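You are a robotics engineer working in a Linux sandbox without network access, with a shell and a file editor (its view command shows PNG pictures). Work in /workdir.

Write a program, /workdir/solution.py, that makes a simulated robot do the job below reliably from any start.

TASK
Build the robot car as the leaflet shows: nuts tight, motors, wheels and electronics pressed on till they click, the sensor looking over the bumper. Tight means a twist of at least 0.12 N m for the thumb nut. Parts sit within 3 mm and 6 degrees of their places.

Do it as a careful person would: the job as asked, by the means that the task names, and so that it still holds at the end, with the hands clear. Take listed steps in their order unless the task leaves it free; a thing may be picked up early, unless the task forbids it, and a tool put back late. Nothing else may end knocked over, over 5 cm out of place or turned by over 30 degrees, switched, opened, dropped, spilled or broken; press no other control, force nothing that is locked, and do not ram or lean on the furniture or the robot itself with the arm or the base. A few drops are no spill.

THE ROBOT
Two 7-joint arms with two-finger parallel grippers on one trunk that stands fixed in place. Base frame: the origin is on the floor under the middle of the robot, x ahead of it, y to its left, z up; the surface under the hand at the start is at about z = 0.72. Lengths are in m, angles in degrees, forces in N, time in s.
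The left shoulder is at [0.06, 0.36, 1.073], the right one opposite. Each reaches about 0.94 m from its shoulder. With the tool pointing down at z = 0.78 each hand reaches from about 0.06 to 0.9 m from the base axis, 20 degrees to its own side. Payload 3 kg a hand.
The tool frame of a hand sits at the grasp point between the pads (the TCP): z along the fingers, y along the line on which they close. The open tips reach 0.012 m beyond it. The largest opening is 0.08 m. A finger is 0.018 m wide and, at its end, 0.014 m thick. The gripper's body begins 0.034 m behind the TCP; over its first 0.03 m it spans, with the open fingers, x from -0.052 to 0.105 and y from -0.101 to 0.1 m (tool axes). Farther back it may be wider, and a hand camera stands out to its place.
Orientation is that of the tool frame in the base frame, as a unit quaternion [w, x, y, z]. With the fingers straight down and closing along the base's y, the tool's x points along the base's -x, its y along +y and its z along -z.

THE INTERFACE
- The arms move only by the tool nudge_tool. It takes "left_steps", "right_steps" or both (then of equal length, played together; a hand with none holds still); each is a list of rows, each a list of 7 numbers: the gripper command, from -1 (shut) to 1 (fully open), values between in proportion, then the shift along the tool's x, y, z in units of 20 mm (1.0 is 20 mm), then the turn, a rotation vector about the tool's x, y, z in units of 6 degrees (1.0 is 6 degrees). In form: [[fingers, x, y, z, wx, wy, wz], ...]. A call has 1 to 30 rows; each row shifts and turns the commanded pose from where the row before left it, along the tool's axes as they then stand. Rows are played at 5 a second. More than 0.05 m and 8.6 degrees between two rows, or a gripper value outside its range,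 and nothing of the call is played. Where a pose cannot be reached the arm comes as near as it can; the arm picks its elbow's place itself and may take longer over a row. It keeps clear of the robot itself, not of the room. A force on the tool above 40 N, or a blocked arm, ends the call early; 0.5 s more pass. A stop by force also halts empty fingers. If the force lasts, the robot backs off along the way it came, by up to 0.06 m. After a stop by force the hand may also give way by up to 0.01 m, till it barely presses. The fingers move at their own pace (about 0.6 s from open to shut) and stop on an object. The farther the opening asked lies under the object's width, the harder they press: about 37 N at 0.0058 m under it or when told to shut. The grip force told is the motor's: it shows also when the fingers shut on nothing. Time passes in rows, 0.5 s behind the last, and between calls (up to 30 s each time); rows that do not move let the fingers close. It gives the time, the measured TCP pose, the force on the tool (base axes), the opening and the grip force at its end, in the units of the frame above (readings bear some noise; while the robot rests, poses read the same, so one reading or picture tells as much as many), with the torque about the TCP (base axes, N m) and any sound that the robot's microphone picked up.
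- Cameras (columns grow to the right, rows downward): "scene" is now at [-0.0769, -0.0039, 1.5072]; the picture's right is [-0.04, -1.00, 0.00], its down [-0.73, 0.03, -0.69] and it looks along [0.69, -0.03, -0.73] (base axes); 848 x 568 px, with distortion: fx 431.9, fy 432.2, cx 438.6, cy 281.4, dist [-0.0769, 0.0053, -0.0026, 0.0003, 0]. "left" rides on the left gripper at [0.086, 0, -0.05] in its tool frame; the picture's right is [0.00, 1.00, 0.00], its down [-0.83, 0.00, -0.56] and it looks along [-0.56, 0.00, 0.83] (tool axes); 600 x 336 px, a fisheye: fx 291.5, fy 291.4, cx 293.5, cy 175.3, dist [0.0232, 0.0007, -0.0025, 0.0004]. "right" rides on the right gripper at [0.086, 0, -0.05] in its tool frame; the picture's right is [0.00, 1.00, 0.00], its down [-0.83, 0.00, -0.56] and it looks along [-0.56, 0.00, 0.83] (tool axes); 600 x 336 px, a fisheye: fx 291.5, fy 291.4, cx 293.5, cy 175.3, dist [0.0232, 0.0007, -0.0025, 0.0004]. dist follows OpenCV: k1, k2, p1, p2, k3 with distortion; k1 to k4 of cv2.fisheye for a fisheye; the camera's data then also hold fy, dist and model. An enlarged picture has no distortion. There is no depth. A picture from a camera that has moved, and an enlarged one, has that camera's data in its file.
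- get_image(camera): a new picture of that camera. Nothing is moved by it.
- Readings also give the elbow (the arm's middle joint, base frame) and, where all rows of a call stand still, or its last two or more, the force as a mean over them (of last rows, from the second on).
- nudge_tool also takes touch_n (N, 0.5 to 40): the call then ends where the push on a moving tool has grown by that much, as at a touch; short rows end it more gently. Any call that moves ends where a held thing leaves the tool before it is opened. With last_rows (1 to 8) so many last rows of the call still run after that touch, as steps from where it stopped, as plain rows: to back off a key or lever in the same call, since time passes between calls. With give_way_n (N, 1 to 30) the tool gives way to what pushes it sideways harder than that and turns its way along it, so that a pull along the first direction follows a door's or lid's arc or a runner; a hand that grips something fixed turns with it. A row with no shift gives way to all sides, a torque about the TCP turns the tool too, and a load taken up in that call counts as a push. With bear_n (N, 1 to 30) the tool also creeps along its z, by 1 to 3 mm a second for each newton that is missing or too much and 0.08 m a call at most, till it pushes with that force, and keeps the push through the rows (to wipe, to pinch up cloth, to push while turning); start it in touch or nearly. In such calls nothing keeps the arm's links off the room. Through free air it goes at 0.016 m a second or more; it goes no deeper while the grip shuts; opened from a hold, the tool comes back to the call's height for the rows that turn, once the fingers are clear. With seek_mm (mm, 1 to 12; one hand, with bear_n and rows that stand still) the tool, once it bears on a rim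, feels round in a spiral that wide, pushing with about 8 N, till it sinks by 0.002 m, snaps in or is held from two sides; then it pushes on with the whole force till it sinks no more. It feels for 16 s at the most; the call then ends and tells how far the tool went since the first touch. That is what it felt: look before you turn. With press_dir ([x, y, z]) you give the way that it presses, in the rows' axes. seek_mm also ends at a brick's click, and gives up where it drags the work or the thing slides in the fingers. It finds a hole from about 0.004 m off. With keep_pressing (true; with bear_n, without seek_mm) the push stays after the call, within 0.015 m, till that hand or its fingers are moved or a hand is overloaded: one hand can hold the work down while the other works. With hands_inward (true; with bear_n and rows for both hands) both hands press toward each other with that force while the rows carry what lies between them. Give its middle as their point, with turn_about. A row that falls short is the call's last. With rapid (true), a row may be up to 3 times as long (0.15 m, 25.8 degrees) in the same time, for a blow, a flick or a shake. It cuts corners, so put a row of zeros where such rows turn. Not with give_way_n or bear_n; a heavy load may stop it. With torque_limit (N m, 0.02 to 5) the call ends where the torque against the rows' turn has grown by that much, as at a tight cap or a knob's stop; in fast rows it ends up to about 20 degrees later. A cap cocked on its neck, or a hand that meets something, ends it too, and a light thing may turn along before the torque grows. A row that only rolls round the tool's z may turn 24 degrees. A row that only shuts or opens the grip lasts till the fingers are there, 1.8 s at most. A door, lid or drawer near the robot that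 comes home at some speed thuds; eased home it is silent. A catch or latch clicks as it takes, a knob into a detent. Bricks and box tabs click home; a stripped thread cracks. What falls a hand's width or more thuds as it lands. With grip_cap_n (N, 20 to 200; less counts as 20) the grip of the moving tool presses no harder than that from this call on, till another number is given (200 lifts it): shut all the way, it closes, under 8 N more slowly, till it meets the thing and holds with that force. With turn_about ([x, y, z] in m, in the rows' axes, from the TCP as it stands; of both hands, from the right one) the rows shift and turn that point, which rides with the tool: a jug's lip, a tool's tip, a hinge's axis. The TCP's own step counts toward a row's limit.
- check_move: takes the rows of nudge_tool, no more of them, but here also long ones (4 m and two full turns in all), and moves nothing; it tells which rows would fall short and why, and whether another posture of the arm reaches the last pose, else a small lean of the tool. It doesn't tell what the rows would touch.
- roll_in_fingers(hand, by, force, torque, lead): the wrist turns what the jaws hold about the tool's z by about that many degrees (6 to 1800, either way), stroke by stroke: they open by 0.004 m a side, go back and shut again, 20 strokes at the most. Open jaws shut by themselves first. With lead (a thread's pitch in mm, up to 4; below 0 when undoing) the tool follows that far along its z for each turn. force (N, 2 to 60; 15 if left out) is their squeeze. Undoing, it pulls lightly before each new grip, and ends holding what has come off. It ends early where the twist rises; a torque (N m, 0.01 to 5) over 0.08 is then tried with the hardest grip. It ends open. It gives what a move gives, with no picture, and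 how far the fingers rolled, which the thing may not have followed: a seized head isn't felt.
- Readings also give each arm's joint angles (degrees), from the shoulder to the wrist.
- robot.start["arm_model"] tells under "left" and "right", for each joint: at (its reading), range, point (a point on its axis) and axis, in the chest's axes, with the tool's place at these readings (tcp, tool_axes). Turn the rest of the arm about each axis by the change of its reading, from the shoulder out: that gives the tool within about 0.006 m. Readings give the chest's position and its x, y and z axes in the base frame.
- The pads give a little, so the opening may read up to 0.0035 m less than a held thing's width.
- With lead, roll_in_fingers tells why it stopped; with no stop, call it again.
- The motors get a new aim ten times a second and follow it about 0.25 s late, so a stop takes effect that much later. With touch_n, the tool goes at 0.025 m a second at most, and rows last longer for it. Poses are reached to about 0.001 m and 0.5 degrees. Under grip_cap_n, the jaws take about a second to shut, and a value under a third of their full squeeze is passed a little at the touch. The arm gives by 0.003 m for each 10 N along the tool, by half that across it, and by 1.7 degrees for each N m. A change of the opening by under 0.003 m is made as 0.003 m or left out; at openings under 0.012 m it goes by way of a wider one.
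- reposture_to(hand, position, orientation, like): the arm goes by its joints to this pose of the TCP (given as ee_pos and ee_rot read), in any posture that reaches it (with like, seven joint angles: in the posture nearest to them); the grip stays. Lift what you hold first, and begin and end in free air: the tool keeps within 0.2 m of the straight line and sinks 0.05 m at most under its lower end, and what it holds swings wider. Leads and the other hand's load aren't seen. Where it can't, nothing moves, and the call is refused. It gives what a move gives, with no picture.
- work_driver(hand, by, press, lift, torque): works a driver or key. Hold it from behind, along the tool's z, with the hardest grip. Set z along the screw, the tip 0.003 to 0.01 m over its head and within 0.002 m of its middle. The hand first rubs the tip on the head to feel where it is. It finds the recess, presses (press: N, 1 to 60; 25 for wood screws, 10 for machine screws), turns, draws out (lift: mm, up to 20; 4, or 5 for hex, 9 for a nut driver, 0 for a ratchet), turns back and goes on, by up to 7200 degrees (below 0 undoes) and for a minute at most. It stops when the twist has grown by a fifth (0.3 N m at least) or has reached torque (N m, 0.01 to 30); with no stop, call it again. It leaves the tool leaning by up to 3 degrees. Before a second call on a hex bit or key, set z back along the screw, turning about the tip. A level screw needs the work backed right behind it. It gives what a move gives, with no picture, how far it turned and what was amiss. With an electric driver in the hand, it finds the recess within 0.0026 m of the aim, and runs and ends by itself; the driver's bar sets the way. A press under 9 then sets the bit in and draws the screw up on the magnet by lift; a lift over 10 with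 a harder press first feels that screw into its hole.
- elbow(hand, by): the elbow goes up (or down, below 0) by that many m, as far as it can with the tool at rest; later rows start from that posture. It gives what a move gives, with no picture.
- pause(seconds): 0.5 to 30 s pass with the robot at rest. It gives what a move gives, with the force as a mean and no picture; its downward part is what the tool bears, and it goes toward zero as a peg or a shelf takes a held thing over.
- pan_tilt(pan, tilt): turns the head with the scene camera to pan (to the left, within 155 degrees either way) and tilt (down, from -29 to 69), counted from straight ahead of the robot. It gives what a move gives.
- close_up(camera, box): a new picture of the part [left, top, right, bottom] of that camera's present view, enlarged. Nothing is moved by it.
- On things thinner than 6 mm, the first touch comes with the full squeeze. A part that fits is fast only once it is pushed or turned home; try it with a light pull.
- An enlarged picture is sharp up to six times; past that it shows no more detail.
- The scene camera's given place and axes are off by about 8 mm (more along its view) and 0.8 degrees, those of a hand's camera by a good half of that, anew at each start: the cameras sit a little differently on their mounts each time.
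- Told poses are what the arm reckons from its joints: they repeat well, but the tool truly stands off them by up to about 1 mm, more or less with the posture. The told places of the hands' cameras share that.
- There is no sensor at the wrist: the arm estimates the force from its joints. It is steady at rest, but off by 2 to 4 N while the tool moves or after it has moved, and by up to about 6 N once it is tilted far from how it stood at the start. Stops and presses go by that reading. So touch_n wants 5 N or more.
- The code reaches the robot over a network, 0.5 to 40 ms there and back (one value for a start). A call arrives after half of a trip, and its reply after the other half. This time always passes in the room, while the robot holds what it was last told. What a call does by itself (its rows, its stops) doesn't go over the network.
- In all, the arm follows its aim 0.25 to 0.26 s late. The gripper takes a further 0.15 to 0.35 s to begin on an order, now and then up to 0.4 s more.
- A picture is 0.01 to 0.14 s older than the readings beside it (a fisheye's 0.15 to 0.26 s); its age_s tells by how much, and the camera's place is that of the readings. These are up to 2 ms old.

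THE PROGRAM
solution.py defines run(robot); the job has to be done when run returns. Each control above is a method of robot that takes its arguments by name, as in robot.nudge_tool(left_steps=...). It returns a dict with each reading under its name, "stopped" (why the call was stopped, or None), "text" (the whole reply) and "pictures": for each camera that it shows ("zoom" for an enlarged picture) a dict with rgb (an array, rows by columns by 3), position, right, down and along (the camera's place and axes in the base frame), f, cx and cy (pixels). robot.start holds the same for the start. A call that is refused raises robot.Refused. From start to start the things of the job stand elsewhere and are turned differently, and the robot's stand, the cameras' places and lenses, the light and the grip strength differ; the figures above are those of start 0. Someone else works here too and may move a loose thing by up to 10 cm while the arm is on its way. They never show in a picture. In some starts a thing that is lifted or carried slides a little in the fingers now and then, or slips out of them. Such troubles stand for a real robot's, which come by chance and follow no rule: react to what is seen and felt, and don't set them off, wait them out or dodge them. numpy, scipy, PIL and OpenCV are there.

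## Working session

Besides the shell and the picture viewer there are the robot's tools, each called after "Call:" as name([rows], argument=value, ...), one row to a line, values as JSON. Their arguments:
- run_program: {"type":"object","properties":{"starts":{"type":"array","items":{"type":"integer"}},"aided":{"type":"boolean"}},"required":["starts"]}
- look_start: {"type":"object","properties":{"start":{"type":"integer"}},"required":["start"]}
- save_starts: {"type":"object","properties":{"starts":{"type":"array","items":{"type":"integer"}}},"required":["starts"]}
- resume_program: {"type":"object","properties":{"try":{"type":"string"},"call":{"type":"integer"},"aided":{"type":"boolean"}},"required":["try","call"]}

Start 0 reads:
t: 0.0
left_ee_pos: [0.625, 0.3124, 1.0965]
left_ee_rot: [0.0, 0.0, 1.0, 0.0]
left_ft_force: [0.0, 0.0, 0.0]
left_moment: [0.0, 0.0, 0.0]
left_width: 0.0799
left_grasp_force: 0.1
left_joint angles: [5.3, 2.3, -0.5, 111.9, 0.0, 65.8, 4.8]
left_elbow: [0.1539, 0.3521, 1.386]
right_ee_pos: [0.5203, -0.149, 1.0592]
right_ee_rot: [0.0, -0.001, 1.0, 0.0]
right_ft_force: [0.0, 0.0, 0.0]
right_moment: [0.0, 0.0, 0.0]
right_width: 0.0799
right_grasp_force: 0.0
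right_joint angles: [19.0, -6.3, 5.5, 127.7, 0.7, 58.5, 24.0]
right_elbow: [0.1021, -0.3369, 1.3959]
chest position: [-0.0, 0.0001, 1.0729]
chest axes: [[1.0, 0.0004, 0.0], [-0.0004, 1.0, 0.0], [0.0, 0.0, 1.0]]
head pan, tilt: [-2.5, 46.6]
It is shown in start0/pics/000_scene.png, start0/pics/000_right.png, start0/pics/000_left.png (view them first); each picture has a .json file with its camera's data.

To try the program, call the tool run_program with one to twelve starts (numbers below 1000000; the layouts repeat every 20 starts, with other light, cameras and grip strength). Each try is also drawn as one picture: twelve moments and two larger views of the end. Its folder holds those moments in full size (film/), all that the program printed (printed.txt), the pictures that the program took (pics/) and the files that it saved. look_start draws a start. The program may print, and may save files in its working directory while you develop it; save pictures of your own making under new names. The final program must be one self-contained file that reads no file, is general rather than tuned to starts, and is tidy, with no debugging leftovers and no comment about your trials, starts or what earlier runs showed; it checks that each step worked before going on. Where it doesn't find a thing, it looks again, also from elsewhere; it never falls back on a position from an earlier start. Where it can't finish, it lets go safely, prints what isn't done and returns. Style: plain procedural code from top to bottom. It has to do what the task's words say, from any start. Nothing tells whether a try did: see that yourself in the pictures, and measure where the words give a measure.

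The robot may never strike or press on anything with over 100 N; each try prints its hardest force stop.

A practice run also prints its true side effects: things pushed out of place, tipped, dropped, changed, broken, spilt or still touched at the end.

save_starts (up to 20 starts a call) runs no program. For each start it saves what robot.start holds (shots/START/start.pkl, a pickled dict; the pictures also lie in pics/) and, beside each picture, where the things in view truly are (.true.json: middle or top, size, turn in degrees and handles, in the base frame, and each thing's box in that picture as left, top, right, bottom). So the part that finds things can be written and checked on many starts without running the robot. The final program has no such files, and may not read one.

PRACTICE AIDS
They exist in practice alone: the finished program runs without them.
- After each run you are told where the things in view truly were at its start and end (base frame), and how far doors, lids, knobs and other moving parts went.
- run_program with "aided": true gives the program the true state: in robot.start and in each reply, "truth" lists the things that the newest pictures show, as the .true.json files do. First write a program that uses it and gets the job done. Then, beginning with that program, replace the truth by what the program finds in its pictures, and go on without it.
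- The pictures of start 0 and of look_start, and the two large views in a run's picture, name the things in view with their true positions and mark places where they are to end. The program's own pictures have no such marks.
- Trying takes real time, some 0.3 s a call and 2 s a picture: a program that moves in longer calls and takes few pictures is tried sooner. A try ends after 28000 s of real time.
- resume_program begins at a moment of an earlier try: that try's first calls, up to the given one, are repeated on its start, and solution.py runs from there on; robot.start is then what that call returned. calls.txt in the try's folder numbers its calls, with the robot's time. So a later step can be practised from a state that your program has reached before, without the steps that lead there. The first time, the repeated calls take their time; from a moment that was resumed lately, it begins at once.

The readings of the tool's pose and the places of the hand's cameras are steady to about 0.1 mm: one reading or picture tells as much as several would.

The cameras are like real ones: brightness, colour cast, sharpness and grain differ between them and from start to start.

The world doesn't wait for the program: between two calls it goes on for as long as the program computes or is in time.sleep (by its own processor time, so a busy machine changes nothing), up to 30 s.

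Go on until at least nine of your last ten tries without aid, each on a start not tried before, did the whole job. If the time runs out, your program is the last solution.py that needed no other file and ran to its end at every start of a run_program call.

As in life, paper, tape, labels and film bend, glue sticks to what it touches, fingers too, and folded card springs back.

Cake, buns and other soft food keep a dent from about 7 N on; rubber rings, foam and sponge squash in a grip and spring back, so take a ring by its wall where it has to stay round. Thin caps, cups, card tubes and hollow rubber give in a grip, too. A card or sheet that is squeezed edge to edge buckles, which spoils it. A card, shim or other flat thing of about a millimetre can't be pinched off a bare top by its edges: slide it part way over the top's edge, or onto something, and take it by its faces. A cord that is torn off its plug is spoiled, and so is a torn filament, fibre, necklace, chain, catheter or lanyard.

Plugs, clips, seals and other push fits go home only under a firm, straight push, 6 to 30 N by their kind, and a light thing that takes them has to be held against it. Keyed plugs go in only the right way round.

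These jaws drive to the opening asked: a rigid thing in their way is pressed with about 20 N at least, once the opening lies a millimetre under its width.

```bash
cd /workdir; ls -laR . | head -50; cat start0/pics/*.json; nproc; free -g; python3 -c "import numpy, scipy, cv2, PIL; print(numpy.__version__, scipy.__version__, cv2.__version__, PIL.__version__)"; python3 --version
```

```text
.:
total 16
drwxr-xr-x  4 agent agent 4096 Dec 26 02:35 .
drwxr-xr-x 22 root  root  4096 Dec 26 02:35 ..
drwxr-xr-x  2 agent agent 4096 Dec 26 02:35 pics
drwxr-xr-x  3 agent agent 4096 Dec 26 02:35 start0

./pics:
total 8
drwxr-xr-x 2 agent agent 4096 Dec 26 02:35 .
drwxr-xr-x 4 agent agent 4096 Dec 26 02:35 ..

./start0:
total 12
drwxr-xr-x 3 agent agent 4096 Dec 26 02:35 .
drwxr-xr-x 4 agent agent 4096 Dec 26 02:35 ..
drwxr-xr-x 2 agent agent 4096 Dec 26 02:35 pics

./start0/pics:
total 1384
drwxr-xr-x 2 agent agent   4096 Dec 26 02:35 .
drwxr-xr-x 3 agent agent   4096 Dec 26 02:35 ..
-rw-r--r-- 1 agent agent    273 Jan  1  1970 000_left.json
-rw-r--r-- 1 agent agent 312277 Jan  1  1970 000_left.png
-rw-r--r-- 1 agent agent    268 Jan  1  1970 000_right.json
-rw-r--r-- 1 agent agent 335349 Jan  1  1970 000_right.png
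-rw-r--r-- 1 agent agent    279 Jan  1  1970 000_scene.json
-rw-r--r-- 1 agent agent 743423 Jan  1  1970 000_scene.png
{"position": [0.5389, 0.3138, 1.1474], "right": [0.0006, 1.0, -0.0005], "down": [0.8262, -0.0002, 0.5633], "along": [0.5633, -0.0008, -0.8262], "f": 291.5, "cx": 293.5, "cy": 175.3, "fy": 291.4, "dist": [0.0232, 0.0007, -0.0025, 0.0004], "model": "fisheye", "age_s": 0.248}{"position": [0.4335, -0.1496, 1.11], "right": [-0.0004, 1.0, -0.0004], "down": [0.8258, 0.0005, 0.5639], "along": [0.5639, -0.0, -0.8259], "f": 291.5, "cx": 293.5, "cy": 175.3, "fy": 291.4, "dist": [0.0232, 0.0007, -0.0025, 0.0004], "model": "fisheye", "age_s": 0.22}{"position": [-0.0769, -0.0039, 1.5072], "right": [-0.0438, -0.999, 0.0], "down": [-0.7258, 0.0318, -0.6872], "along": [0.6865, -0.0301, -0.7265], "f": 431.9, "cx": 438.6, "cy": 281.4, "fy": 432.2, "dist": [-0.0769, 0.0053, -0.0026, 0.0003, 0], "model": "radial", "age_s": 0.029}2
               total        used        free      shared  buff/cache   available
Mem:               3           0           3           0           0           3
Swap:              0           0           0
2.3.5 1.16.1 4.12.0 12.3.0
Python 3.13.15
```

View /workdir/start0/pics/000_scene.png

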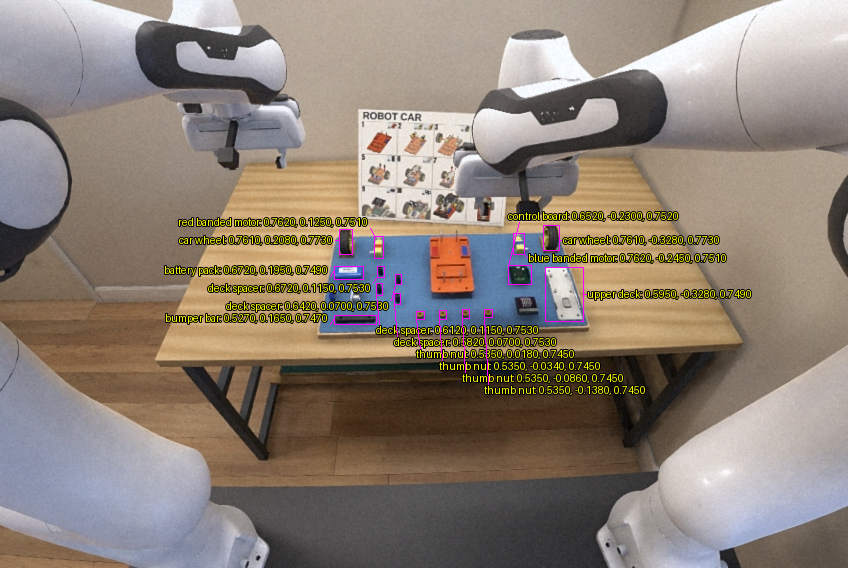

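View /workdir/start0/pics/000_right.png

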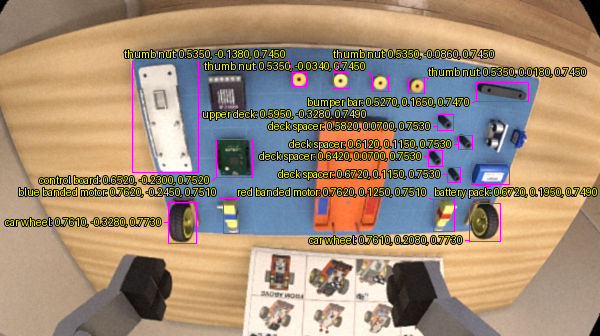

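View /workdir/start0/pics/000_left.png

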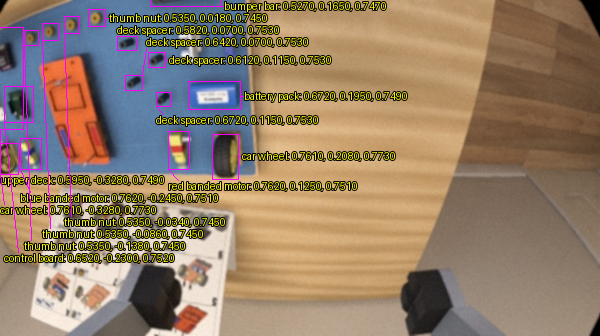

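Call:
save_starts(starts=[0,1,2,3,4,5,6,7,8,9,10,11,12,13,14,15,16,17,18,19])

```text
shots/0: start.pkl, pics/000_scene.true.json, pics/000_right.true.json, pics/000_left.true.json
shots/1: start.pkl, pics/000_scene.true.json, pics/000_right.true.json, pics/000_left.true.json
shots/2: start.pkl, pics/000_scene.true.json, pics/000_right.true.json, pics/000_left.true.json
shots/3: start.pkl, pics/000_scene.true.json, pics/000_right.true.json, pics/000_left.true.json
shots/4: start.pkl, pics/000_scene.true.json, pics/000_right.true.json, pics/000_left.true.json
shots/5: start.pkl, pics/000_scene.true.json, pics/000_right.true.json, pics/000_left.true.json
shots/6: start.pkl, pics/000_scene.true.json, pics/000_right.true.json, pics/000_left.true.json
shots/7: start.pkl, pics/000_scene.true.json, pics/000_right.true.json, pics/000_left.true.json
shots/8: start.pkl, pics/000_scene.true.json, pics/000_right.true.json, pics/000_left.true.json
shots/9: start.pkl, pics/000_scene.true.json, pics/000_right.true.json, pics/000_left.true.json
shots/10: start.pkl, pics/000_scene.true.json, pics/000_right.true.json, pics/000_left.true.json
shots/11: start.pkl, pics/000_scene.true.json, pics/000_right.true.json, pics/000_left.true.json
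shots/12: start.pkl, pics/000_scene.true.json, pics/000_right.true.json, pics/000_left.true.json
shots/13: start.pkl, pics/000_scene.true.json, pics/000_right.true.json, pics/000_left.true.json
shots/14: start.pkl, pics/000_scene.true.json, pics/000_right.true.json, pics/000_left.true.json
shots/15: start.pkl, pics/000_scene.true.json, pics/000_right.true.json, pics/000_left.true.json
shots/16: start.pkl, pics/000_scene.true.json, pics/000_right.true.json, pics/000_left.true.json
shots/17: start.pkl, pics/000_scene.true.json, pics/000_right.true.json, pics/000_left.true.json
shots/18: start.pkl, pics/000_scene.true.json, pics/000_right.true.json, pics/000_left.true.json
shots/19: start.pkl, pics/000_scene.true.json, pics/000_right.true.json, pics/000_left.true.json
```

Call:
look_start(start=1)

```text
t: 0.0
left_ee_pos: [0.5331, 0.1649, 1.0821]
left_ee_rot: [0.0, -0.001, 1.0, 0.0]
left_ft_force: [0.0, 0.0, 0.0]
left_moment: [0.0, 0.0, 0.0]
left_width: 0.0799
left_grasp_force: 0.0
left_joint angles: [17.5, -6.5, 4.8, 124.5, 0.6, 62.1, 22.0]
left_elbow: [0.1009, 0.3399, 1.3959]
right_ee_pos: [0.5494, -0.2313, 1.0381]
right_ee_rot: [0.0, -0.002, 1.0, -0.002]
right_ft_force: [0.0, 0.0, 0.0]
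right_moment: [0.0, 0.0, 0.0]
right_width: 0.0799
right_grasp_force: 0.1
right_joint angles: [9.2, -4.9, 5.5, 129.5, 0.3, 55.5, 14.3]
right_elbow: [0.1131, -0.343, 1.3949]
chest position: [-0.0, 0.0, 1.0731]
chest axes: [[1.0, 0.0004, 0.0], [-0.0004, 1.0, 0.0], [0.0, 0.0, 1.0]]
head pan, tilt: [-8.2, 47.3]
pictures: runs/002_start1/pics/000_scene.png, runs/002_start1/pics/000_right.png, runs/002_start1/pics/000_left.png
```

```bash
cd /workdir; ls -R shots/0; cat shots/0/pics/000_scene.true.json; python3 -c "
import pickle
d=pickle.load(open('shots/0/start.pkl','rb'))
for k,v in d.items():
    if k=='pictures':
        for c,p in v.items(): print(c,{a:(b if a!='rgb' else b.shape) for a,b in p.items()})
    else: print(k,repr(v))
"
```

```text
shots/0:
pics
start.pkl

shots/0/pics:
000_left.json
000_left.png
000_left.true.json
000_right.json
000_right.png
000_right.true.json
000_scene.json
000_scene.png
000_scene.true.json
{"time_s": 0.0, "things": [{"name": "battery pack", "centre": [0.672, 0.195, 0.749], "size": [0.068, 0.037, 0.019], "yaw": -90.0, "tilt": 0, "foot_top_z": [0.74, 0.759], "box": [334, 266, 363, 279]}, {"name": "bumper bar", "centre": [0.527, 0.165, 0.747], "size": [0.092, 0.013, 0.014], "yaw": -90.0, "tilt": 0, "foot_top_z": [0.74, 0.754], "box": [334, 315, 376, 324]}, {"name": "upper deck", "centre": [0.595, -0.328, 0.749], "size": [0.056, 0.168, 0.018], "yaw": -90.0, "tilt": 0, "foot_top_z": [0.74, 0.757], "box": [545, 267, 583, 321]}, {"name": "deck spacer", "centre": [0.672, 0.115, 0.753], "size": [0.012, 0.012, 0.026], "yaw": -90.0, "tilt": 0, "foot_top_z": [0.74, 0.766], "box": [377, 266, 384, 277]}, {"name": "deck spacer", "centre": [0.642, 0.07, 0.753], "size": [0.012, 0.012, 0.026], "yaw": -90.0, "tilt": 0, "foot_top_z": [0.74, 0.766], "box":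 [395, 274, 401, 284]}, {"name": "deck spacer", "centre": [0.612, 0.115, 0.753], "size": [0.012, 0.012, 0.026], "yaw": -90.0, "tilt": 0, "foot_top_z": [0.74, 0.766], "box": [376, 283, 382, 295]}, {"name": "deck spacer", "centre": [0.582, 0.07, 0.753], "size": [0.012, 0.012, 0.026], "yaw": -90.0, "tilt": 0, "foot_top_z": [0.74, 0.766], "box": [394, 293, 400, 304]}, {"name": "red banded motor", "centre": [0.762, 0.125, 0.751], "size": [0.019, 0.061, 0.022], "yaw": -90.0, "tilt": 0, "foot_top_z": [0.74, 0.762], "box": [374, 236, 383, 258]}, {"name": "car wheel", "centre": [0.761, 0.208, 0.773], "size": [0.066, 0.066, 0.026], "yaw": -180.0, "tilt": 90, "foot_top_z": [0.739, 0.806], "box": [339, 229, 352, 254]}, {"name": "blue banded motor", "centre": [0.762, -0.245, 0.751], "size": [0.019, 0.061, 0.022], "yaw": -90.0, "tilt": 0, "foot_top_z": [0.74, 0.762], "box": [513, 233, 524, 254]}, {"name": "car wheel", "centre": [0.761, -0.328, 0.773], "size": [0.066, 0.066, 0.026], "yaw": 0.0, "tilt": 90, "foot_top_z": [0.739, 0.806], "box": [543, 225, 559, 250]}, {"name": "thumb nut", "centre": [0.535, 0.018, 0.745], "size": [0.018, 0.018, 0.011], "yaw": -90.0, "tilt": 0, "foot_top_z": [0.74, 0.751], "box": [416, 311, 424, 319]}, {"name": "thumb nut", "centre": [0.535, -0.034, 0.745], "size": [0.018, 0.018, 0.011], "yaw": -90.0, "tilt": 0, "foot_top_z": [0.74, 0.751], "box": [439, 310, 446, 319]}, {"name": "thumb nut", "centre": [0.535, -0.086, 0.745], "size": [0.018, 0.018, 0.011], "yaw": -90.0, "tilt": 0, "foot_top_z": [0.74, 0.751], "box": [462, 309, 469, 318]}, {"name": "thumb nut", "centre": [0.535, -0.138, 0.745], "size": [0.018, 0.018, 0.011], "yaw": -90.0, "tilt": 0, "foot_top_z": [0.74, 0.751], "box": [484, 309, 492, 317]}, {"name": "control board", "centre": [0.652, -0.23,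 0.752], "size": [0.048, 0.06, 0.01], "yaw": -90.0, "tilt": 0, "foot_top_z": [0.747, 0.757], "box": [508, 265, 531, 284]}]}stopped None
text 't: 0.0\nleft_ee_pos: [0.625, 0.3124, 1.0965]\nleft_ee_rot: [0.0, 0.0, 1.0, 0.0]\nleft_ft_force: [0.0, 0.0, 0.0]\nleft_moment: [0.0, 0.0, 0.0]\nleft_width: 0.0799\nleft_grasp_force: 0.1\nleft_joint angles: [5.3, 2.3, -0.5, 111.9, 0.0, 65.8, 4.8]\nleft_elbow: [0.1539, 0.3521, 1.386]\nright_ee_pos: [0.5203, -0.149, 1.0592]\nright_ee_rot: [0.0, -0.001, 1.0, 0.0]\nright_ft_force: [0.0, 0.0, 0.0]\nright_moment: [0.0, 0.0, 0.0]\nright_width: 0.0799\nright_grasp_force: 0.0\nright_joint angles: [19.0, -6.3, 5.5, 127.7, 0.7, 58.5, 24.0]\nright_elbow: [0.1021, -0.3369, 1.3959]\nchest position: [-0.0, 0.0001, 1.0729]\nchest axes: [[1.0, 0.0004, 0.0], [-0.0004, 1.0, 0.0], [0.0, 0.0, 1.0]]\nhead pan, tilt: [-2.5, 46.6]'
t 0.0
left_ee_pos [0.625, 0.3124, 1.0965]
left_ee_rot [0.0, 0.0, 1.0, 0.0]
left_ft_force [0.0, 0.0, 0.0]
left_moment [0.0, 0.0, 0.0]
left_width 0.0799
left_grasp_force 0.1
left_joint angles [5.3, 2.3, -0.5, 111.9, 0.0, 65.8, 4.8]
left_elbow [0.1539, 0.3521, 1.386]
right_ee_pos [0.5203, -0.149, 1.0592]
right_ee_rot [0.0, -0.001, 1.0, 0.0]
right_ft_force [0.0, 0.0, 0.0]
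right_moment [0.0, 0.0, 0.0]
right_width 0.0799
right_grasp_force 0.0
right_joint angles [19.0, -6.3, 5.5, 127.7, 0.7, 58.5, 24.0]
right_elbow [0.1021, -0.3369, 1.3959]
chest position [-0.0, 0.0001, 1.0729]
chest axes [[1.0, 0.0004, 0.0], [-0.0004, 1.0, 0.0], [0.0, 0.0, 1.0]]
head pan, tilt [-2.5, 46.6]
scene {'position': array([-0.0769, -0.0039,  1.5072]), 'right': array([-0.0438, -0.999 ,  0.    ]), 'down': array([-0.7258,  0.0318, -0.6872]), 'along': array([ 0.6865, -0.0301, -0.7265]), 'f': 431.9, 'cx': 438.6, 'cy': 281.4, 'fy': 432.2, 'dist': array([-0.0769,  0.0053, -0.0026,  0.0003,  0.    ]), 'model': 'radial', 'age_s': 0.029, 'rgb': (568, 848, 3)}
right {'position': array([ 0.4335, -0.1496,  1.11  ]), 'right': array([-4.e-04,  1.e+00, -4.e-04]), 'down': array([8.258e-01, 5.000e-04, 5.639e-01]), 'along': array([ 0.5639, -0.    , -0.8259]), 'f': 291.5, 'cx': 293.5, 'cy': 175.3, 'fy': 291.4, 'dist': array([ 0.0232,  0.0007, -0.0025,  0.0004]), 'model': 'fisheye', 'age_s': 0.22, 'rgb': (336, 600, 3)}
left {'position': array([0.5389, 0.3138, 1.1474]), 'right': array([ 6.e-04,  1.e+00, -5.e-04]), 'down': array([ 8.262e-01, -2.000e-04,  5.633e-01]), 'along': array([ 5.633e-01, -8.000e-04, -8.262e-01]), 'f': 291.5, 'cx': 293.5, 'cy': 175.3, 'fy': 291.4, 'dist': array([ 0.0232,  0.0007, -0.0025,  0.0004]), 'model': 'fisheye', 'age_s': 0.248, 'rgb': (336, 600, 3)}
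arm_model {'left': {'at': [5.28, 2.25, -0.47, 111.93, 0.04, 65.8, 4.82], 'range': [[-164.0, 164.0], [-99.0, 99.0], [-164.0, 164.0], [6.0, 174.0], [-164.0, 164.0], [-33.0, 179.0], [-209.0, 119.0]], 'point': [[0.06, 0.36, 0.0], [0.06, 0.36, 0.0], [0.0724, 0.3589, 0.3158], [0.1545, 0.3519, 0.3125], [0.5373, 0.3198, 0.2305], [0.5373, 0.3198, 0.2305], [0.625, 0.3124, 0.1235]], 'axis': [[0.0, 0.0, -1.0], [0.0921, 0.9958, 0.0], [-0.0391, 0.0036, -0.9992], [0.0838, 0.9965, 0.0003], [-0.9091, 0.0763, 0.4096], [0.0836, 0.9965, -0.0002], [-0.0003, 0.0003, 1.0]], 'slides': [False, False, False, False, False, False, False], 'tcp': [0.625, 0.3124, 0.0235], 'tool_axes': [[-1.0, -0.0004, -0.0003], [-0.0004, 1.0, -0.0003], [0.0003, -0.0003, -1.0]]}, 'right': {'at': [18.99, -6.33, 5.49, 127.74, 0.67, 58.53, 24.02], 'range': [[-164.0, 164.0], [-99.0, 99.0], [-164.0, 164.0], [6.0, 174.0], [-164.0, 164.0], [-33.0, 179.0], [-209.0, 119.0]], 'point': [[0.06, -0.36, 0.0], [0.06, -0.36, 0.0], [0.0271, -0.3713, 0.3141], [0.1017, -0.3373, 0.3231], [0.4397, -0.1852, 0.1932], [0.4397, -0.1852, 0.1932], [0.5201, -0.1493, 0.0863]], 'axis': [[0.0, 0.0, 1.0], [-0.3254, 0.9456, 0.0], [-0.1042, -0.0358, 0.9939], [-0.4138, 0.9103, -0.0105], [0.779, 0.3481, -0.5216], [-0.4083, 0.9129, -0.0005], [0.0007, -0.0003, -1.0]], 'slides': [False, False, False, False, False, False, False], 'tcp': [0.5202, -0.1493, -0.0137], 'tool_axes': [[-1.0, -0.0014, -0.0007], [-0.0014, 1.0, -0.0003], [0.0007, -0.0003, -1.0]]}}
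```

View /workdir/runs/002_start1/pics/000_scene.png

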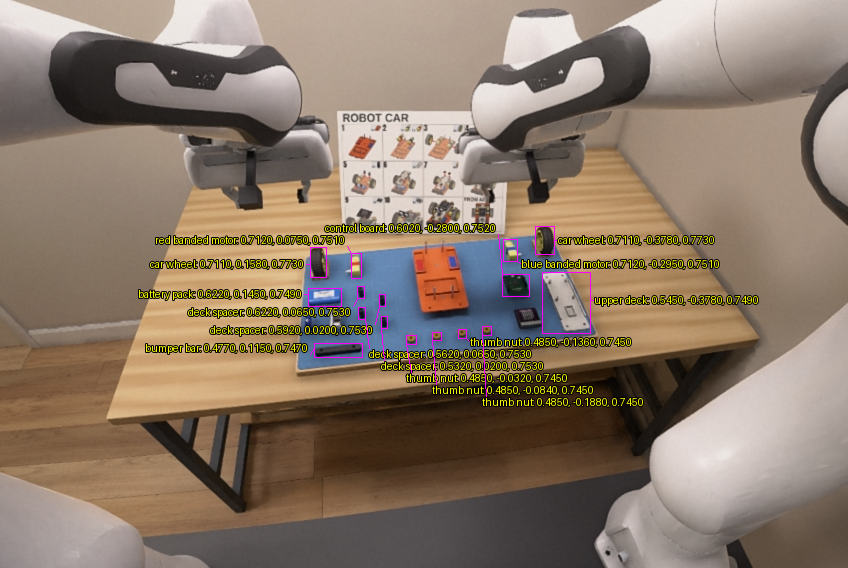

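```bash
cd /workdir; python3 -c "
import json
for s in range(20):
    seen={}
    for c in ['scene','right','left']:
        d=json.load(open(f'shots/{s}/pics/000_{c}.true.json'))
        for t in d['things']:
            seen[(t['name'],tuple(t['centre']))]=t
    print('START',s, len(seen))
    print('  '+'; '.join(f\"{k[0][:12]} {k[1][0]:.3f},{k[1][1]:.3f},{k[1][2]:.3f} y{t['yaw']:.0f}\" for k,t in sorted(seen.items())))
" | cut -c1-900
```

```text
START 0 16
  battery pack 0.672,0.195,0.749 y-90; blue banded  0.762,-0.245,0.751 y-90; bumper bar 0.527,0.165,0.747 y-90; car wheel 0.761,-0.328,0.773 y0; car wheel 0.761,0.208,0.773 y-180; control boar 0.652,-0.230,0.752 y-90; deck spacer 0.582,0.070,0.753 y-90; deck spacer 0.612,0.115,0.753 y-90; deck spacer 0.642,0.070,0.753 y-90; deck spacer 0.672,0.115,0.753 y-90; red banded m 0.762,0.125,0.751 y-90; thumb nut 0.535,-0.138,0.745 y-90; thumb nut 0.535,-0.086,0.745 y-90; thumb nut 0.535,-0.034,0.745 y-90; thumb nut 0.535,0.018,0.745 y-90; upper deck 0.595,-0.328,0.749 y-90
START 1 16
  battery pack 0.622,0.145,0.749 y-90; blue banded  0.712,-0.295,0.751 y-90; bumper bar 0.477,0.115,0.747 y-90; car wheel 0.711,-0.378,0.773 y0; car wheel 0.711,0.158,0.773 y-180; control boar 0.602,-0.280,0.752 y-90; deck spacer 0.532,0.020,0.753 y-90; deck spacer 0.562,0.065,0.753 y-90; deck spacer 0.592,0.020,0.753 y-90; deck spacer 0.622,0.065,0.753 y-90; red banded m 0.712,0.075,0.751 y-90; thumb nut 0.485,-0.188,0.745 y-90; thumb nut 0.485,-0.136,0.745 y-90; thumb nut 0.485,-0.084,0.745 y-90; thumb nut 0.485,-0.032,0.745 y-90; upper deck 0.545,-0.378,0.749 y-90
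START 2 16
  battery pack 0.572,0.245,0.749 y-90; blue banded  0.662,-0.195,0.751 y-90; bumper bar 0.427,0.215,0.747 y-90; car wheel 0.661,-0.278,0.773 y0; car wheel 0.661,0.258,0.773 y-180; control boar 0.552,-0.180,0.752 y-90; deck spacer 0.482,0.120,0.753 y-90; deck spacer 0.512,0.165,0.753 y-90; deck spacer 0.542,0.120,0.753 y-90; deck spacer 0.572,0.165,0.753 y-90; red banded m 0.662,0.175,0.751 y-90; thumb nut 0.435,-0.088,0.745 y-90; thumb nut 0.435,-0.036,0.745 y-90; thumb nut 0.435,0.016,0.745 y-90; thumb nut 0.435,0.068,0.745 y-90; upper deck 0.495,-0.278,0.749 y-90
START 3 16
  battery pack 0.622,0.145,0.749 y-90; blue banded  0.712,-0.295,0.751 y-90; bumper bar 0.477,0.115,0.747 y-90; car wheel 0.711,-0.378,0.773 y0; car wheel 0.711,0.158,0.773 y180; control boar 0.602,-0.280,0.752 y-90; deck spacer 0.532,0.020,0.753 y-90; deck spacer 0.562,0.065,0.753 y-90; deck spacer 0.592,0.020,0.753 y-90; deck spacer 0.622,0.065,0.753 y-90; red banded m 0.712,0.075,0.751 y-90; thumb nut 0.485,-0.188,0.745 y-90; thumb nut 0.485,-0.136,0.745 y-90; thumb nut 0.485,-0.084,0.745 y-90; thumb nut 0.485,-0.032,0.745 y-90; upper deck 0.545,-0.378,0.749 y-90
START 4 16
  battery pack 0.522,0.195,0.749 y-90; blue banded  0.612,-0.245,0.751 y-90; bumper bar 0.377,0.165,0.747 y-90; car wheel 0.611,-0.328,0.773 y0; car wheel 0.611,0.208,0.773 y180; control boar 0.502,-0.230,0.752 y-90; deck spacer 0.432,0.070,0.753 y-90; deck spacer 0.462,0.115,0.753 y-90; deck spacer 0.492,0.070,0.753 y-90; deck spacer 0.522,0.115,0.753 y-90; red banded m 0.612,0.125,0.751 y-90; thumb nut 0.385,-0.138,0.745 y-90; thumb nut 0.385,-0.086,0.745 y-90; thumb nut 0.385,-0.034,0.745 y-90; thumb nut 0.385,0.018,0.745 y-90; upper deck 0.445,-0.328,0.749 y-90
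START 5 16
  battery pack 0.622,0.195,0.749 y-90; blue banded  0.712,-0.245,0.751 y-90; bumper bar 0.477,0.165,0.747 y-90; car wheel 0.711,-0.328,0.773 y0; car wheel 0.711,0.208,0.773 y-180; control boar 0.602,-0.230,0.752 y-90; deck spacer 0.532,0.070,0.753 y-90; deck spacer 0.562,0.115,0.753 y-90; deck spacer 0.592,0.070,0.753 y-90; deck spacer 0.622,0.115,0.753 y-90; red banded m 0.712,0.125,0.751 y-90; thumb nut 0.485,-0.138,0.745 y-90; thumb nut 0.485,-0.086,0.745 y-90; thumb nut 0.485,-0.034,0.745 y-90; thumb nut 0.485,0.018,0.745 y-90; upper deck 0.545,-0.328,0.749 y-90
START 6 16
  battery pack 0.522,0.295,0.749 y-90; blue banded  0.612,-0.145,0.751 y-90; bumper bar 0.377,0.265,0.747 y-90; car wheel 0.611,-0.228,0.773 y0; car wheel 0.611,0.308,0.773 y-180; control boar 0.502,-0.130,0.752 y-90; deck spacer 0.432,0.170,0.753 y-90; deck spacer 0.462,0.215,0.753 y-90; deck spacer 0.492,0.170,0.753 y-90; deck spacer 0.522,0.215,0.753 y-90; red banded m 0.612,0.225,0.751 y-90; thumb nut 0.385,-0.038,0.745 y-90; thumb nut 0.385,0.014,0.745 y-90; thumb nut 0.385,0.066,0.745 y-90; thumb nut 0.385,0.118,0.745 y-90; upper deck 0.445,-0.228,0.749 y-90
START 7 16
  battery pack 0.672,0.295,0.749 y-90; blue banded  0.762,-0.145,0.751 y-90; bumper bar 0.527,0.265,0.747 y-90; car wheel 0.761,-0.228,0.773 y0; car wheel 0.761,0.308,0.773 y180; control boar 0.652,-0.130,0.752 y-90; deck spacer 0.582,0.170,0.753 y-90; deck spacer 0.612,0.215,0.753 y-90; deck spacer 0.642,0.170,0.753 y-90; deck spacer 0.672,0.215,0.753 y-90; red banded m 0.762,0.225,0.751 y-90; thumb nut 0.535,-0.038,0.745 y-90; thumb nut 0.535,0.014,0.745 y-90; thumb nut 0.535,0.066,0.745 y-90; thumb nut 0.535,0.118,0.745 y-90; upper deck 0.595,-0.228,0.749 y-90
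START 8 16
  battery pack 0.522,0.195,0.749 y-90; blue banded  0.612,-0.245,0.751 y-90; bumper bar 0.377,0.165,0.747 y-90; car wheel 0.611,-0.328,0.773 y0; car wheel 0.611,0.208,0.773 y-180; control boar 0.502,-0.230,0.752 y-90; deck spacer 0.432,0.070,0.753 y-90; deck spacer 0.462,0.115,0.753 y-90; deck spacer 0.492,0.070,0.753 y-90; deck spacer 0.522,0.115,0.753 y-90; red banded m 0.612,0.125,0.751 y-90; thumb nut 0.385,-0.138,0.745 y-90; thumb nut 0.385,-0.086,0.745 y-90; thumb nut 0.385,-0.034,0.745 y-90; thumb nut 0.385,0.018,0.745 y-90; upper deck 0.445,-0.328,0.749 y-90
START 9 16
  battery pack 0.722,0.145,0.749 y-90; blue banded  0.812,-0.295,0.751 y-90; bumper bar 0.577,0.115,0.747 y-90; car wheel 0.811,-0.378,0.773 y0; car wheel 0.811,0.158,0.773 y-180; control boar 0.702,-0.280,0.752 y-90; deck spacer 0.632,0.020,0.753 y-90; deck spacer 0.662,0.065,0.753 y-90; deck spacer 0.692,0.020,0.753 y-90; deck spacer 0.722,0.065,0.753 y-90; red banded m 0.812,0.075,0.751 y-90; thumb nut 0.585,-0.188,0.745 y-90; thumb nut 0.585,-0.136,0.745 y-90; thumb nut 0.585,-0.084,0.745 y-90; thumb nut 0.585,-0.032,0.745 y-90; upper deck 0.645,-0.378,0.749 y-90
START 10 16
  battery pack 0.572,0.095,0.749 y-90; blue banded  0.662,-0.345,0.751 y-90; bumper bar 0.427,0.065,0.747 y-90; car wheel 0.661,-0.428,0.773 y0; car wheel 0.661,0.108,0.773 y-180; control boar 0.552,-0.330,0.752 y-90; deck spacer 0.482,-0.030,0.753 y-90; deck spacer 0.512,0.015,0.753 y-90; deck spacer 0.542,-0.030,0.753 y-90; deck spacer 0.572,0.015,0.753 y-90; red banded m 0.662,0.025,0.751 y-90; thumb nut 0.435,-0.238,0.745 y-90; thumb nut 0.435,-0.186,0.745 y-90; thumb nut 0.435,-0.134,0.745 y-90; thumb nut 0.435,-0.082,0.745 y-90; upper deck 0.495,-0.428,0.749 y-90
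START 11 16
  battery pack 0.622,0.145,0.749 y-90; blue banded  0.712,-0.295,0.751 y-90; bumper bar 0.477,0.115,0.747 y-90; car wheel 0.711,-0.378,0.773 y0; car wheel 0.711,0.158,0.773 y180; control boar 0.602,-0.280,0.752 y-90; deck spacer 0.532,0.020,0.753 y-90; deck spacer 0.562,0.065,0.753 y-90; deck spacer 0.592,0.020,0.753 y-90; deck spacer 0.622,0.065,0.753 y-90; red banded m 0.712,0.075,0.751 y-90; thumb nut 0.485,-0.188,0.745 y-90; thumb nut 0.485,-0.136,0.745 y-90; thumb nut 0.485,-0.084,0.745 y-90; thumb nut 0.485,-0.032,0.745 y-90; upper deck 0.545,-0.378,0.749 y-90
START 12 16
  battery pack 0.722,0.145,0.749 y-90; blue banded  0.812,-0.295,0.751 y-90; bumper bar 0.577,0.115,0.747 y-90; car wheel 0.811,-0.378,0.773 y0; car wheel 0.811,0.158,0.773 y180; control boar 0.702,-0.280,0.752 y-90; deck spacer 0.632,0.020,0.753 y-90; deck spacer 0.662,0.065,0.753 y-90; deck spacer 0.692,0.020,0.753 y-90; deck spacer 0.722,0.065,0.753 y-90; red banded m 0.812,0.075,0.751 y-90; thumb nut 0.585,-0.188,0.745 y-90; thumb nut 0.585,-0.136,0.745 y-90; thumb nut 0.585,-0.084,0.745 y-90; thumb nut 0.585,-0.032,0.745 y-90; upper deck 0.645,-0.378,0.749 y-90
START 13 16
  battery pack 0.672,0.245,0.749 y-90; blue banded  0.762,-0.195,0.751 y-90; bumper bar 0.527,0.215,0.747 y-90; car wheel 0.761,-0.278,0.773 y0; car wheel 0.761,0.258,0.773 y-180; control boar 0.652,-0.180,0.752 y-90; deck spacer 0.582,0.120,0.753 y-90; deck spacer 0.612,0.165,0.753 y-90; deck spacer 0.642,0.120,0.753 y-90; deck spacer 0.672,0.165,0.753 y-90; red banded m 0.762,0.175,0.751 y-90; thumb nut 0.535,-0.088,0.745 y-90; thumb nut 0.535,-0.036,0.745 y-90; thumb nut 0.535,0.016,0.745 y-90; thumb nut 0.535,0.068,0.745 y-90; upper deck 0.595,-0.278,0.749 y-90
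START 14 16
  battery pack 0.622,0.245,0.749 y-90; blue banded  0.712,-0.195,0.751 y-90; bumper bar 0.477,0.215,0.747 y-90; car wheel 0.711,-0.278,0.773 y0; car wheel 0.711,0.258,0.773 y-180; control boar 0.602,-0.180,0.752 y-90; deck spacer 0.532,0.120,0.753 y-90; deck spacer 0.562,0.165,0.753 y-90; deck spacer 0.592,0.120,0.753 y-90; deck spacer 0.622,0.165,0.753 y-90; red banded m 0.712,0.175,0.751 y-90; thumb nut 0.485,-0.088,0.745 y-90; thumb nut 0.485,-0.036,0.745 y-90; thumb nut 0.485,0.016,0.745 y-90; thumb nut 0.485,0.068,0.745 y-90; upper deck 0.545,-0.278,0.749 y-90
START 15 16
  battery pack 0.722,0.145,0.749 y-90; blue banded  0.812,-0.295,0.751 y-90; bumper bar 0.577,0.115,0.747 y-90; car wheel 0.811,-0.378,0.773 y0; car wheel 0.811,0.158,0.773 y180; control boar 0.702,-0.280,0.752 y-90; deck spacer 0.632,0.020,0.753 y-90; deck spacer 0.662,0.065,0.753 y-90; deck spacer 0.692,0.020,0.753 y-90; deck spacer 0.722,0.065,0.753 y-90; red banded m 0.812,0.075,0.751 y-90; thumb nut 0.585,-0.188,0.745 y-90; thumb nut 0.585,-0.136,0.745 y-90; thumb nut 0.585,-0.084,0.745 y-90; thumb nut 0.585,-0.032,0.745 y-90; upper deck 0.645,-0.378,0.749 y-90
START 16 16
  battery pack 0.672,0.095,0.749 y-90; blue banded  0.762,-0.345,0.751 y-90; bumper bar 0.527,0.065,0.747 y-90; car wheel 0.761,-0.428,0.773 y0; car wheel 0.761,0.108,0.773 y-180; control boar 0.652,-0.330,0.752 y-90; deck spacer 0.582,-0.030,0.753 y-90; deck spacer 0.612,0.015,0.753 y-90; deck spacer 0.642,-0.030,0.753 y-90; deck spacer 0.672,0.015,0.753 y-90; red banded m 0.762,0.025,0.751 y-90; thumb nut 0.535,-0.238,0.745 y-90; thumb nut 0.535,-0.186,0.745 y-90; thumb nut 0.535,-0.134,0.745 y-90; thumb nut 0.535,-0.082,0.745 y-90; upper deck 0.595,-0.428,0.749 y-90
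START 17 16
  battery pack 0.522,0.195,0.749 y-90; blue banded  0.612,-0.245,0.751 y-90; bumper bar 0.377,0.165,0.747 y-90; car wheel 0.611,-0.328,0.773 y0; car wheel 0.611,0.208,0.773 y180; control boar 0.502,-0.230,0.752 y-90; deck spacer 0.432,0.070,0.753 y-90; deck spacer 0.462,0.115,0.753 y-90; deck spacer 0.492,0.070,0.753 y-90; deck spacer 0.522,0.115,0.753 y-90; red banded m 0.612,0.125,0.751 y-90; thumb nut 0.385,-0.138,0.745 y-90; thumb nut 0.385,-0.086,0.745 y-90; thumb nut 0.385,-0.034,0.745 y-90; thumb nut 0.385,0.018,0.745 y-90; upper deck 0.445,-0.328,0.749 y-90
START 18 16
  battery pack 0.572,0.245,0.749 y-90; blue banded  0.662,-0.195,0.751 y-90; bumper bar 0.427,0.215,0.747 y-90; car wheel 0.661,-0.278,0.773 y0; car wheel 0.661,0.258,0.773 y180; control boar 0.552,-0.180,0.752 y-90; deck spacer 0.482,0.120,0.753 y-90; deck spacer 0.512,0.165,0.753 y-90; deck spacer 0.542,0.120,0.753 y-90; deck spacer 0.572,0.165,0.753 y-90; red banded m 0.662,0.175,0.751 y-90; thumb nut 0.435,-0.088,0.745 y-90; thumb nut 0.435,-0.036,0.745 y-90; thumb nut 0.435,0.016,0.745 y-90; thumb nut 0.435,0.068,0.745 y-90; upper deck 0.495,-0.278,0.749 y-90
START 19 16
  battery pack 0.572,0.245,0.749 y-90; blue banded  0.662,-0.195,0.751 y-90; bumper bar 0.427,0.215,0.747 y-90; car wheel 0.661,-0.278,0.773 y0; car wheel 0.661,0.258,0.773 y180; control boar 0.552,-0.180,0.752 y-90; deck spacer 0.482,0.120,0.753 y-90; deck spacer 0.512,0.165,0.753 y-90; deck spacer 0.542,0.120,0.753 y-90; deck spacer 0.572,0.165,0.753 y-90; red banded m 0.662,0.175,0.751 y-90; thumb nut 0.435,-0.088,0.745 y-90; thumb nut 0.435,-0.036,0.745 y-90; thumb nut 0.435,0.016,0.745 y-90; thumb nut 0.435,0.068,0.745 y-90; upper deck 0.495,-0.278,0.749 y-90
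```

```bash
cd /workdir; python3 -c "
from PIL import Image
ims=[Image.open(f'shots/{s}/pics/000_scene.png').crop((200,80,680,420)) for s in range(20)]
W,H=480,340
for k in range(2):
    o=Image.new('RGB',(W*4,H*3))
    for i,im in enumerate(ims[k*10:k*10+10]): o.paste(im,((i%4)*W,(i//4)*H))
    o.save(f'/tmp/sheet{k}.png')
"
```

```text
(no output)
```

View /tmp/sheet0.png

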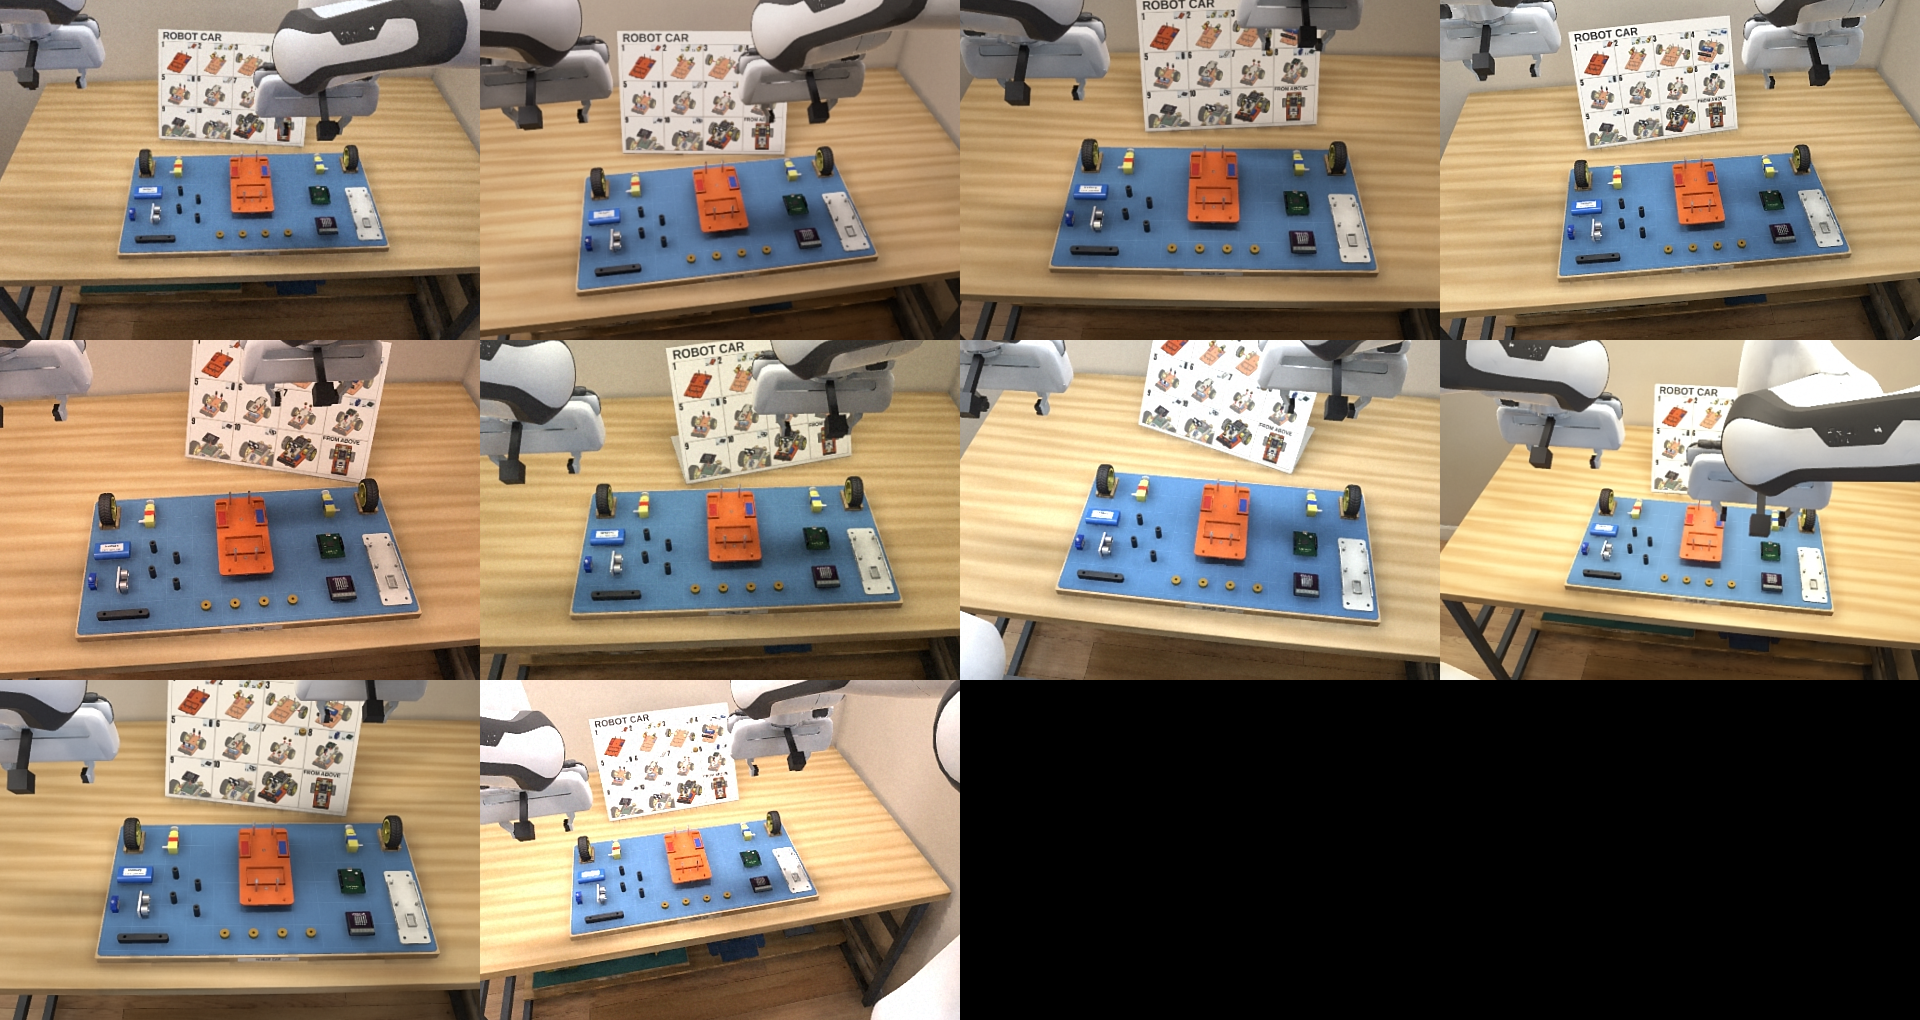

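```bash
cd /workdir; cat > solution.py <<'EOF'
import numpy as np, os, sys, time
from PIL import Image
def run(robot):
    print(os.getcwd(), sys.version, os.listdir('.'), os.cpu_count())
    print([a for a in dir(robot) if not a.startswith('_')])
    s=robot.start
    print(s.get('truth'))
    r=robot.nudge_tool(left_steps=[[1,1.0,1.5,0,0,0,0]]*8,right_steps=[[1,1.0,-1.5,0,0,0,0]]*8)
    print(r['text']); print(r.keys(), r['pictures'].keys())
    r=robot.pan_tilt(pan=-5,tilt=42)
    print(r['text']); print(r['pictures'].keys())
    r=robot.get_image(camera='scene')
    print(r['text'])
    p=r['pictures']['scene']
    def proj(P):
        d=np.array(P)-p['position']
        z=d@p['along']
        return p['cx']+p['f']*(d@p['right'])/z,p['cy']+p['f']*(d@p['down'])/z
    for box in ([330,100,620,290],[350,110,490,204],[470,110,610,204],[350,190,490,284],[470,190,610,284],[280,260,420,354],[380,260,520,354],[480,260,620,354],[280,330,420,424],[380,330,520,424],[480,330,620,424]):
        r=robot.close_up(camera='scene',box=box)
        print(r['text'], {k:(v if k!='rgb' else v.shape) for k,v in r['pictures']['zoom'].items()})
EOF
```

```text
(no output)
```

Call:
run_program(starts=[8], aided=true)

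```text
start 8: the program ran to its end; ended at 4 s after 14 calls; force stops 0; side effects: none; picture: runs/003_start8/film.png
truly, at the start (base frame, m): battery pack middle [0.522, 0.195, 0.749], turned -90.0 degrees; bumper bar middle [0.377, 0.165, 0.747], turned -90.0 degrees; upper deck middle [0.445, -0.328, 0.749], turned -90.0 degrees; deck spacer middle [0.522, 0.115, 0.753], turned -90.0 degrees; deck spacer middle [0.492, 0.07, 0.753], turned -90.0 degrees; deck spacer middle [0.462, 0.115, 0.753], turned -90.0 degrees; deck spacer middle [0.432, 0.07, 0.753], turned -90.0 degrees; red banded motor middle [0.612, 0.125, 0.751], turned -90.0 degrees; car wheel middle [0.611, 0.208, 0.773], turned -180.0 degrees; blue banded motor middle [0.612, -0.245, 0.751], turned -90.0 degrees; car wheel middle [0.611, -0.328, 0.773], turned 0.0 degrees; thumb nut middle [0.385, 0.018, 0.745], turned -90.0 degrees; thumb nut middle [0.385, -0.034, 0.745], turned -90.0 degrees; thumb nut middle [0.385, -0.086, 0.745], turned -90.0 degrees; thumb nut middle [0.385, -0.138, 0.745], turned -90.0 degrees; control board middle [0.502, -0.23, 0.752], turned -90.0 degrees
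truly, at the end (base frame, m): battery pack middle [0.522, 0.195, 0.749], turned -90.0 degrees; bumper bar middle [0.377, 0.165, 0.747], turned -90.0 degrees; upper deck middle [0.445, -0.328, 0.749], turned -90.0 degrees; deck spacer middle [0.522, 0.115, 0.753], turned -90.0 degrees; deck spacer middle [0.492, 0.07, 0.753], turned -90.0 degrees; deck spacer middle [0.462, 0.115, 0.753], turned -90.0 degrees; deck spacer middle [0.432, 0.07, 0.753], turned -90.0 degrees; red banded motor middle [0.612, 0.125, 0.751], turned -90.0 degrees; car wheel middle [0.611, 0.208, 0.773], turned -180.0 degrees; blue banded motor middle [0.612, -0.245, 0.751], turned -90.0 degrees; car wheel middle [0.611, -0.328, 0.773], turned 0.0 degrees; thumb nut middle [0.385, 0.018, 0.745], turned -90.0 degrees; thumb nut middle [0.385, -0.034, 0.745], turned -90.0 degrees; thumb nut middle [0.385, -0.086, 0.745], turned -90.0 degrees; thumb nut middle [0.385, -0.138, 0.745], turned -90.0 degrees; control board middle [0.502, -0.23, 0.752], turned -90.0 degrees
': 1030.0, 'age_s': 0.043, 'rgb': (572, 848, 3)}
6.03 times; it has an f, cx and cy of its own {'position': array([-0.0729, -0.0078,  1.5143]), 'right': array([-0.0855, -0.9963,  0.    ]), 'down': array([-0.6666,  0.0572, -0.7432]), 'along': array([ 0.7405, -0.0636, -0.6691]), 'f': 2904.4, 'cx': 536.9, 'cy': 554.2, 'age_s': 0.049, 'rgb': (572, 848, 3)}
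5.97 times; it has an f, cx and cy of its own {'position': array([-0.0729, -0.0078,  1.5143]), 'right': array([-0.0855, -0.9963,  0.    ]), 'down': array([-0.6666,  0.0572, -0.7432]), 'along': array([ 0.7405, -0.0636, -0.6691]), 'f': 2873.9, 'cx': -187.4, 'cy': 552.5, 'age_s': 0.036, 'rgb': (572, 848, 3)}
5.98 times; it has an f, cx and cy of its own {'position': array([-0.0729, -0.0078,  1.5143]), 'right': array([-0.0855, -0.9963,  0.    ]), 'down': array([-0.6666,  0.0572, -0.7432]), 'along': array([ 0.7405, -0.0636, -0.669 ]), 'f': 2877.7, 'cx': 959.0, 'cy': 130.0, 'age_s': 0.023, 'rgb': (572, 848, 3)}
6.03 times; it has an f, cx and cy of its own {'position': array([-0.0729, -0.0078,  1.5143]), 'right': array([-0.0855, -0.9963,  0.    ]), 'down': array([-0.6666,  0.0572, -0.7432]), 'along': array([ 0.7405, -0.0636, -0.669 ]), 'f': 2902.5, 'cx': 354.7, 'cy': 130.4, 'age_s': 0.02, 'rgb': (572, 848, 3)}
5.96 times; it has an f, cx and cy of its own {'position': array([-0.0729, -0.0078,  1.5143]), 'right': array([-0.0855, -0.9963,  0.    ]), 'down': array([-0.6666,  0.0572, -0.7432]), 'along': array([ 0.7405, -0.0636, -0.669 ]), 'f': 2866.3, 'cx': -247.0, 'cy': 129.8, 'age_s': 0.04, 'rgb': (572, 848, 3)}
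5.92 times; it has an f, cx and cy of its own {'position': array([-0.0729, -0.0078,  1.5143]), 'right': array([-0.0855, -0.9963,  0.    ]), 'down': array([-0.6666,  0.0572, -0.7432]), 'along': array([ 0.7405, -0.0636, -0.669 ]), 'f': 2850.3, 'cx': 957.2, 'cy': -288.2, 'age_s': 0.037, 'rgb': (572, 848, 3)}
5.99 times; it has an f, cx and cy of its own {'position': array([-0.0729, -0.0078,  1.5143]), 'right': array([-0.0855, -0.9963,  0.    ]), 'down': array([-0.6666,  0.0572, -0.7432]), 'along': array([ 0.7405, -0.0636, -0.669 ]), 'f': 2881.0, 'cx': 354.8, 'cy': -291.3, 'age_s': 0.033, 'rgb': (572, 848, 3)}
5.90 times; it has an f, cx and cy of its own {'position': array([-0.0729, -0.0078,  1.5143]), 'right': array([-0.0855, -0.9963,  0.    ]), 'down': array([-0.6666,  0.0572, -0.7432]), 'along': array([ 0.7405, -0.0636, -0.669 ]), 'f': 2839.3, 'cx': -244.0, 'cy': -287.1, 'age_s': 0.03, 'rgb': (572, 848, 3)}
```

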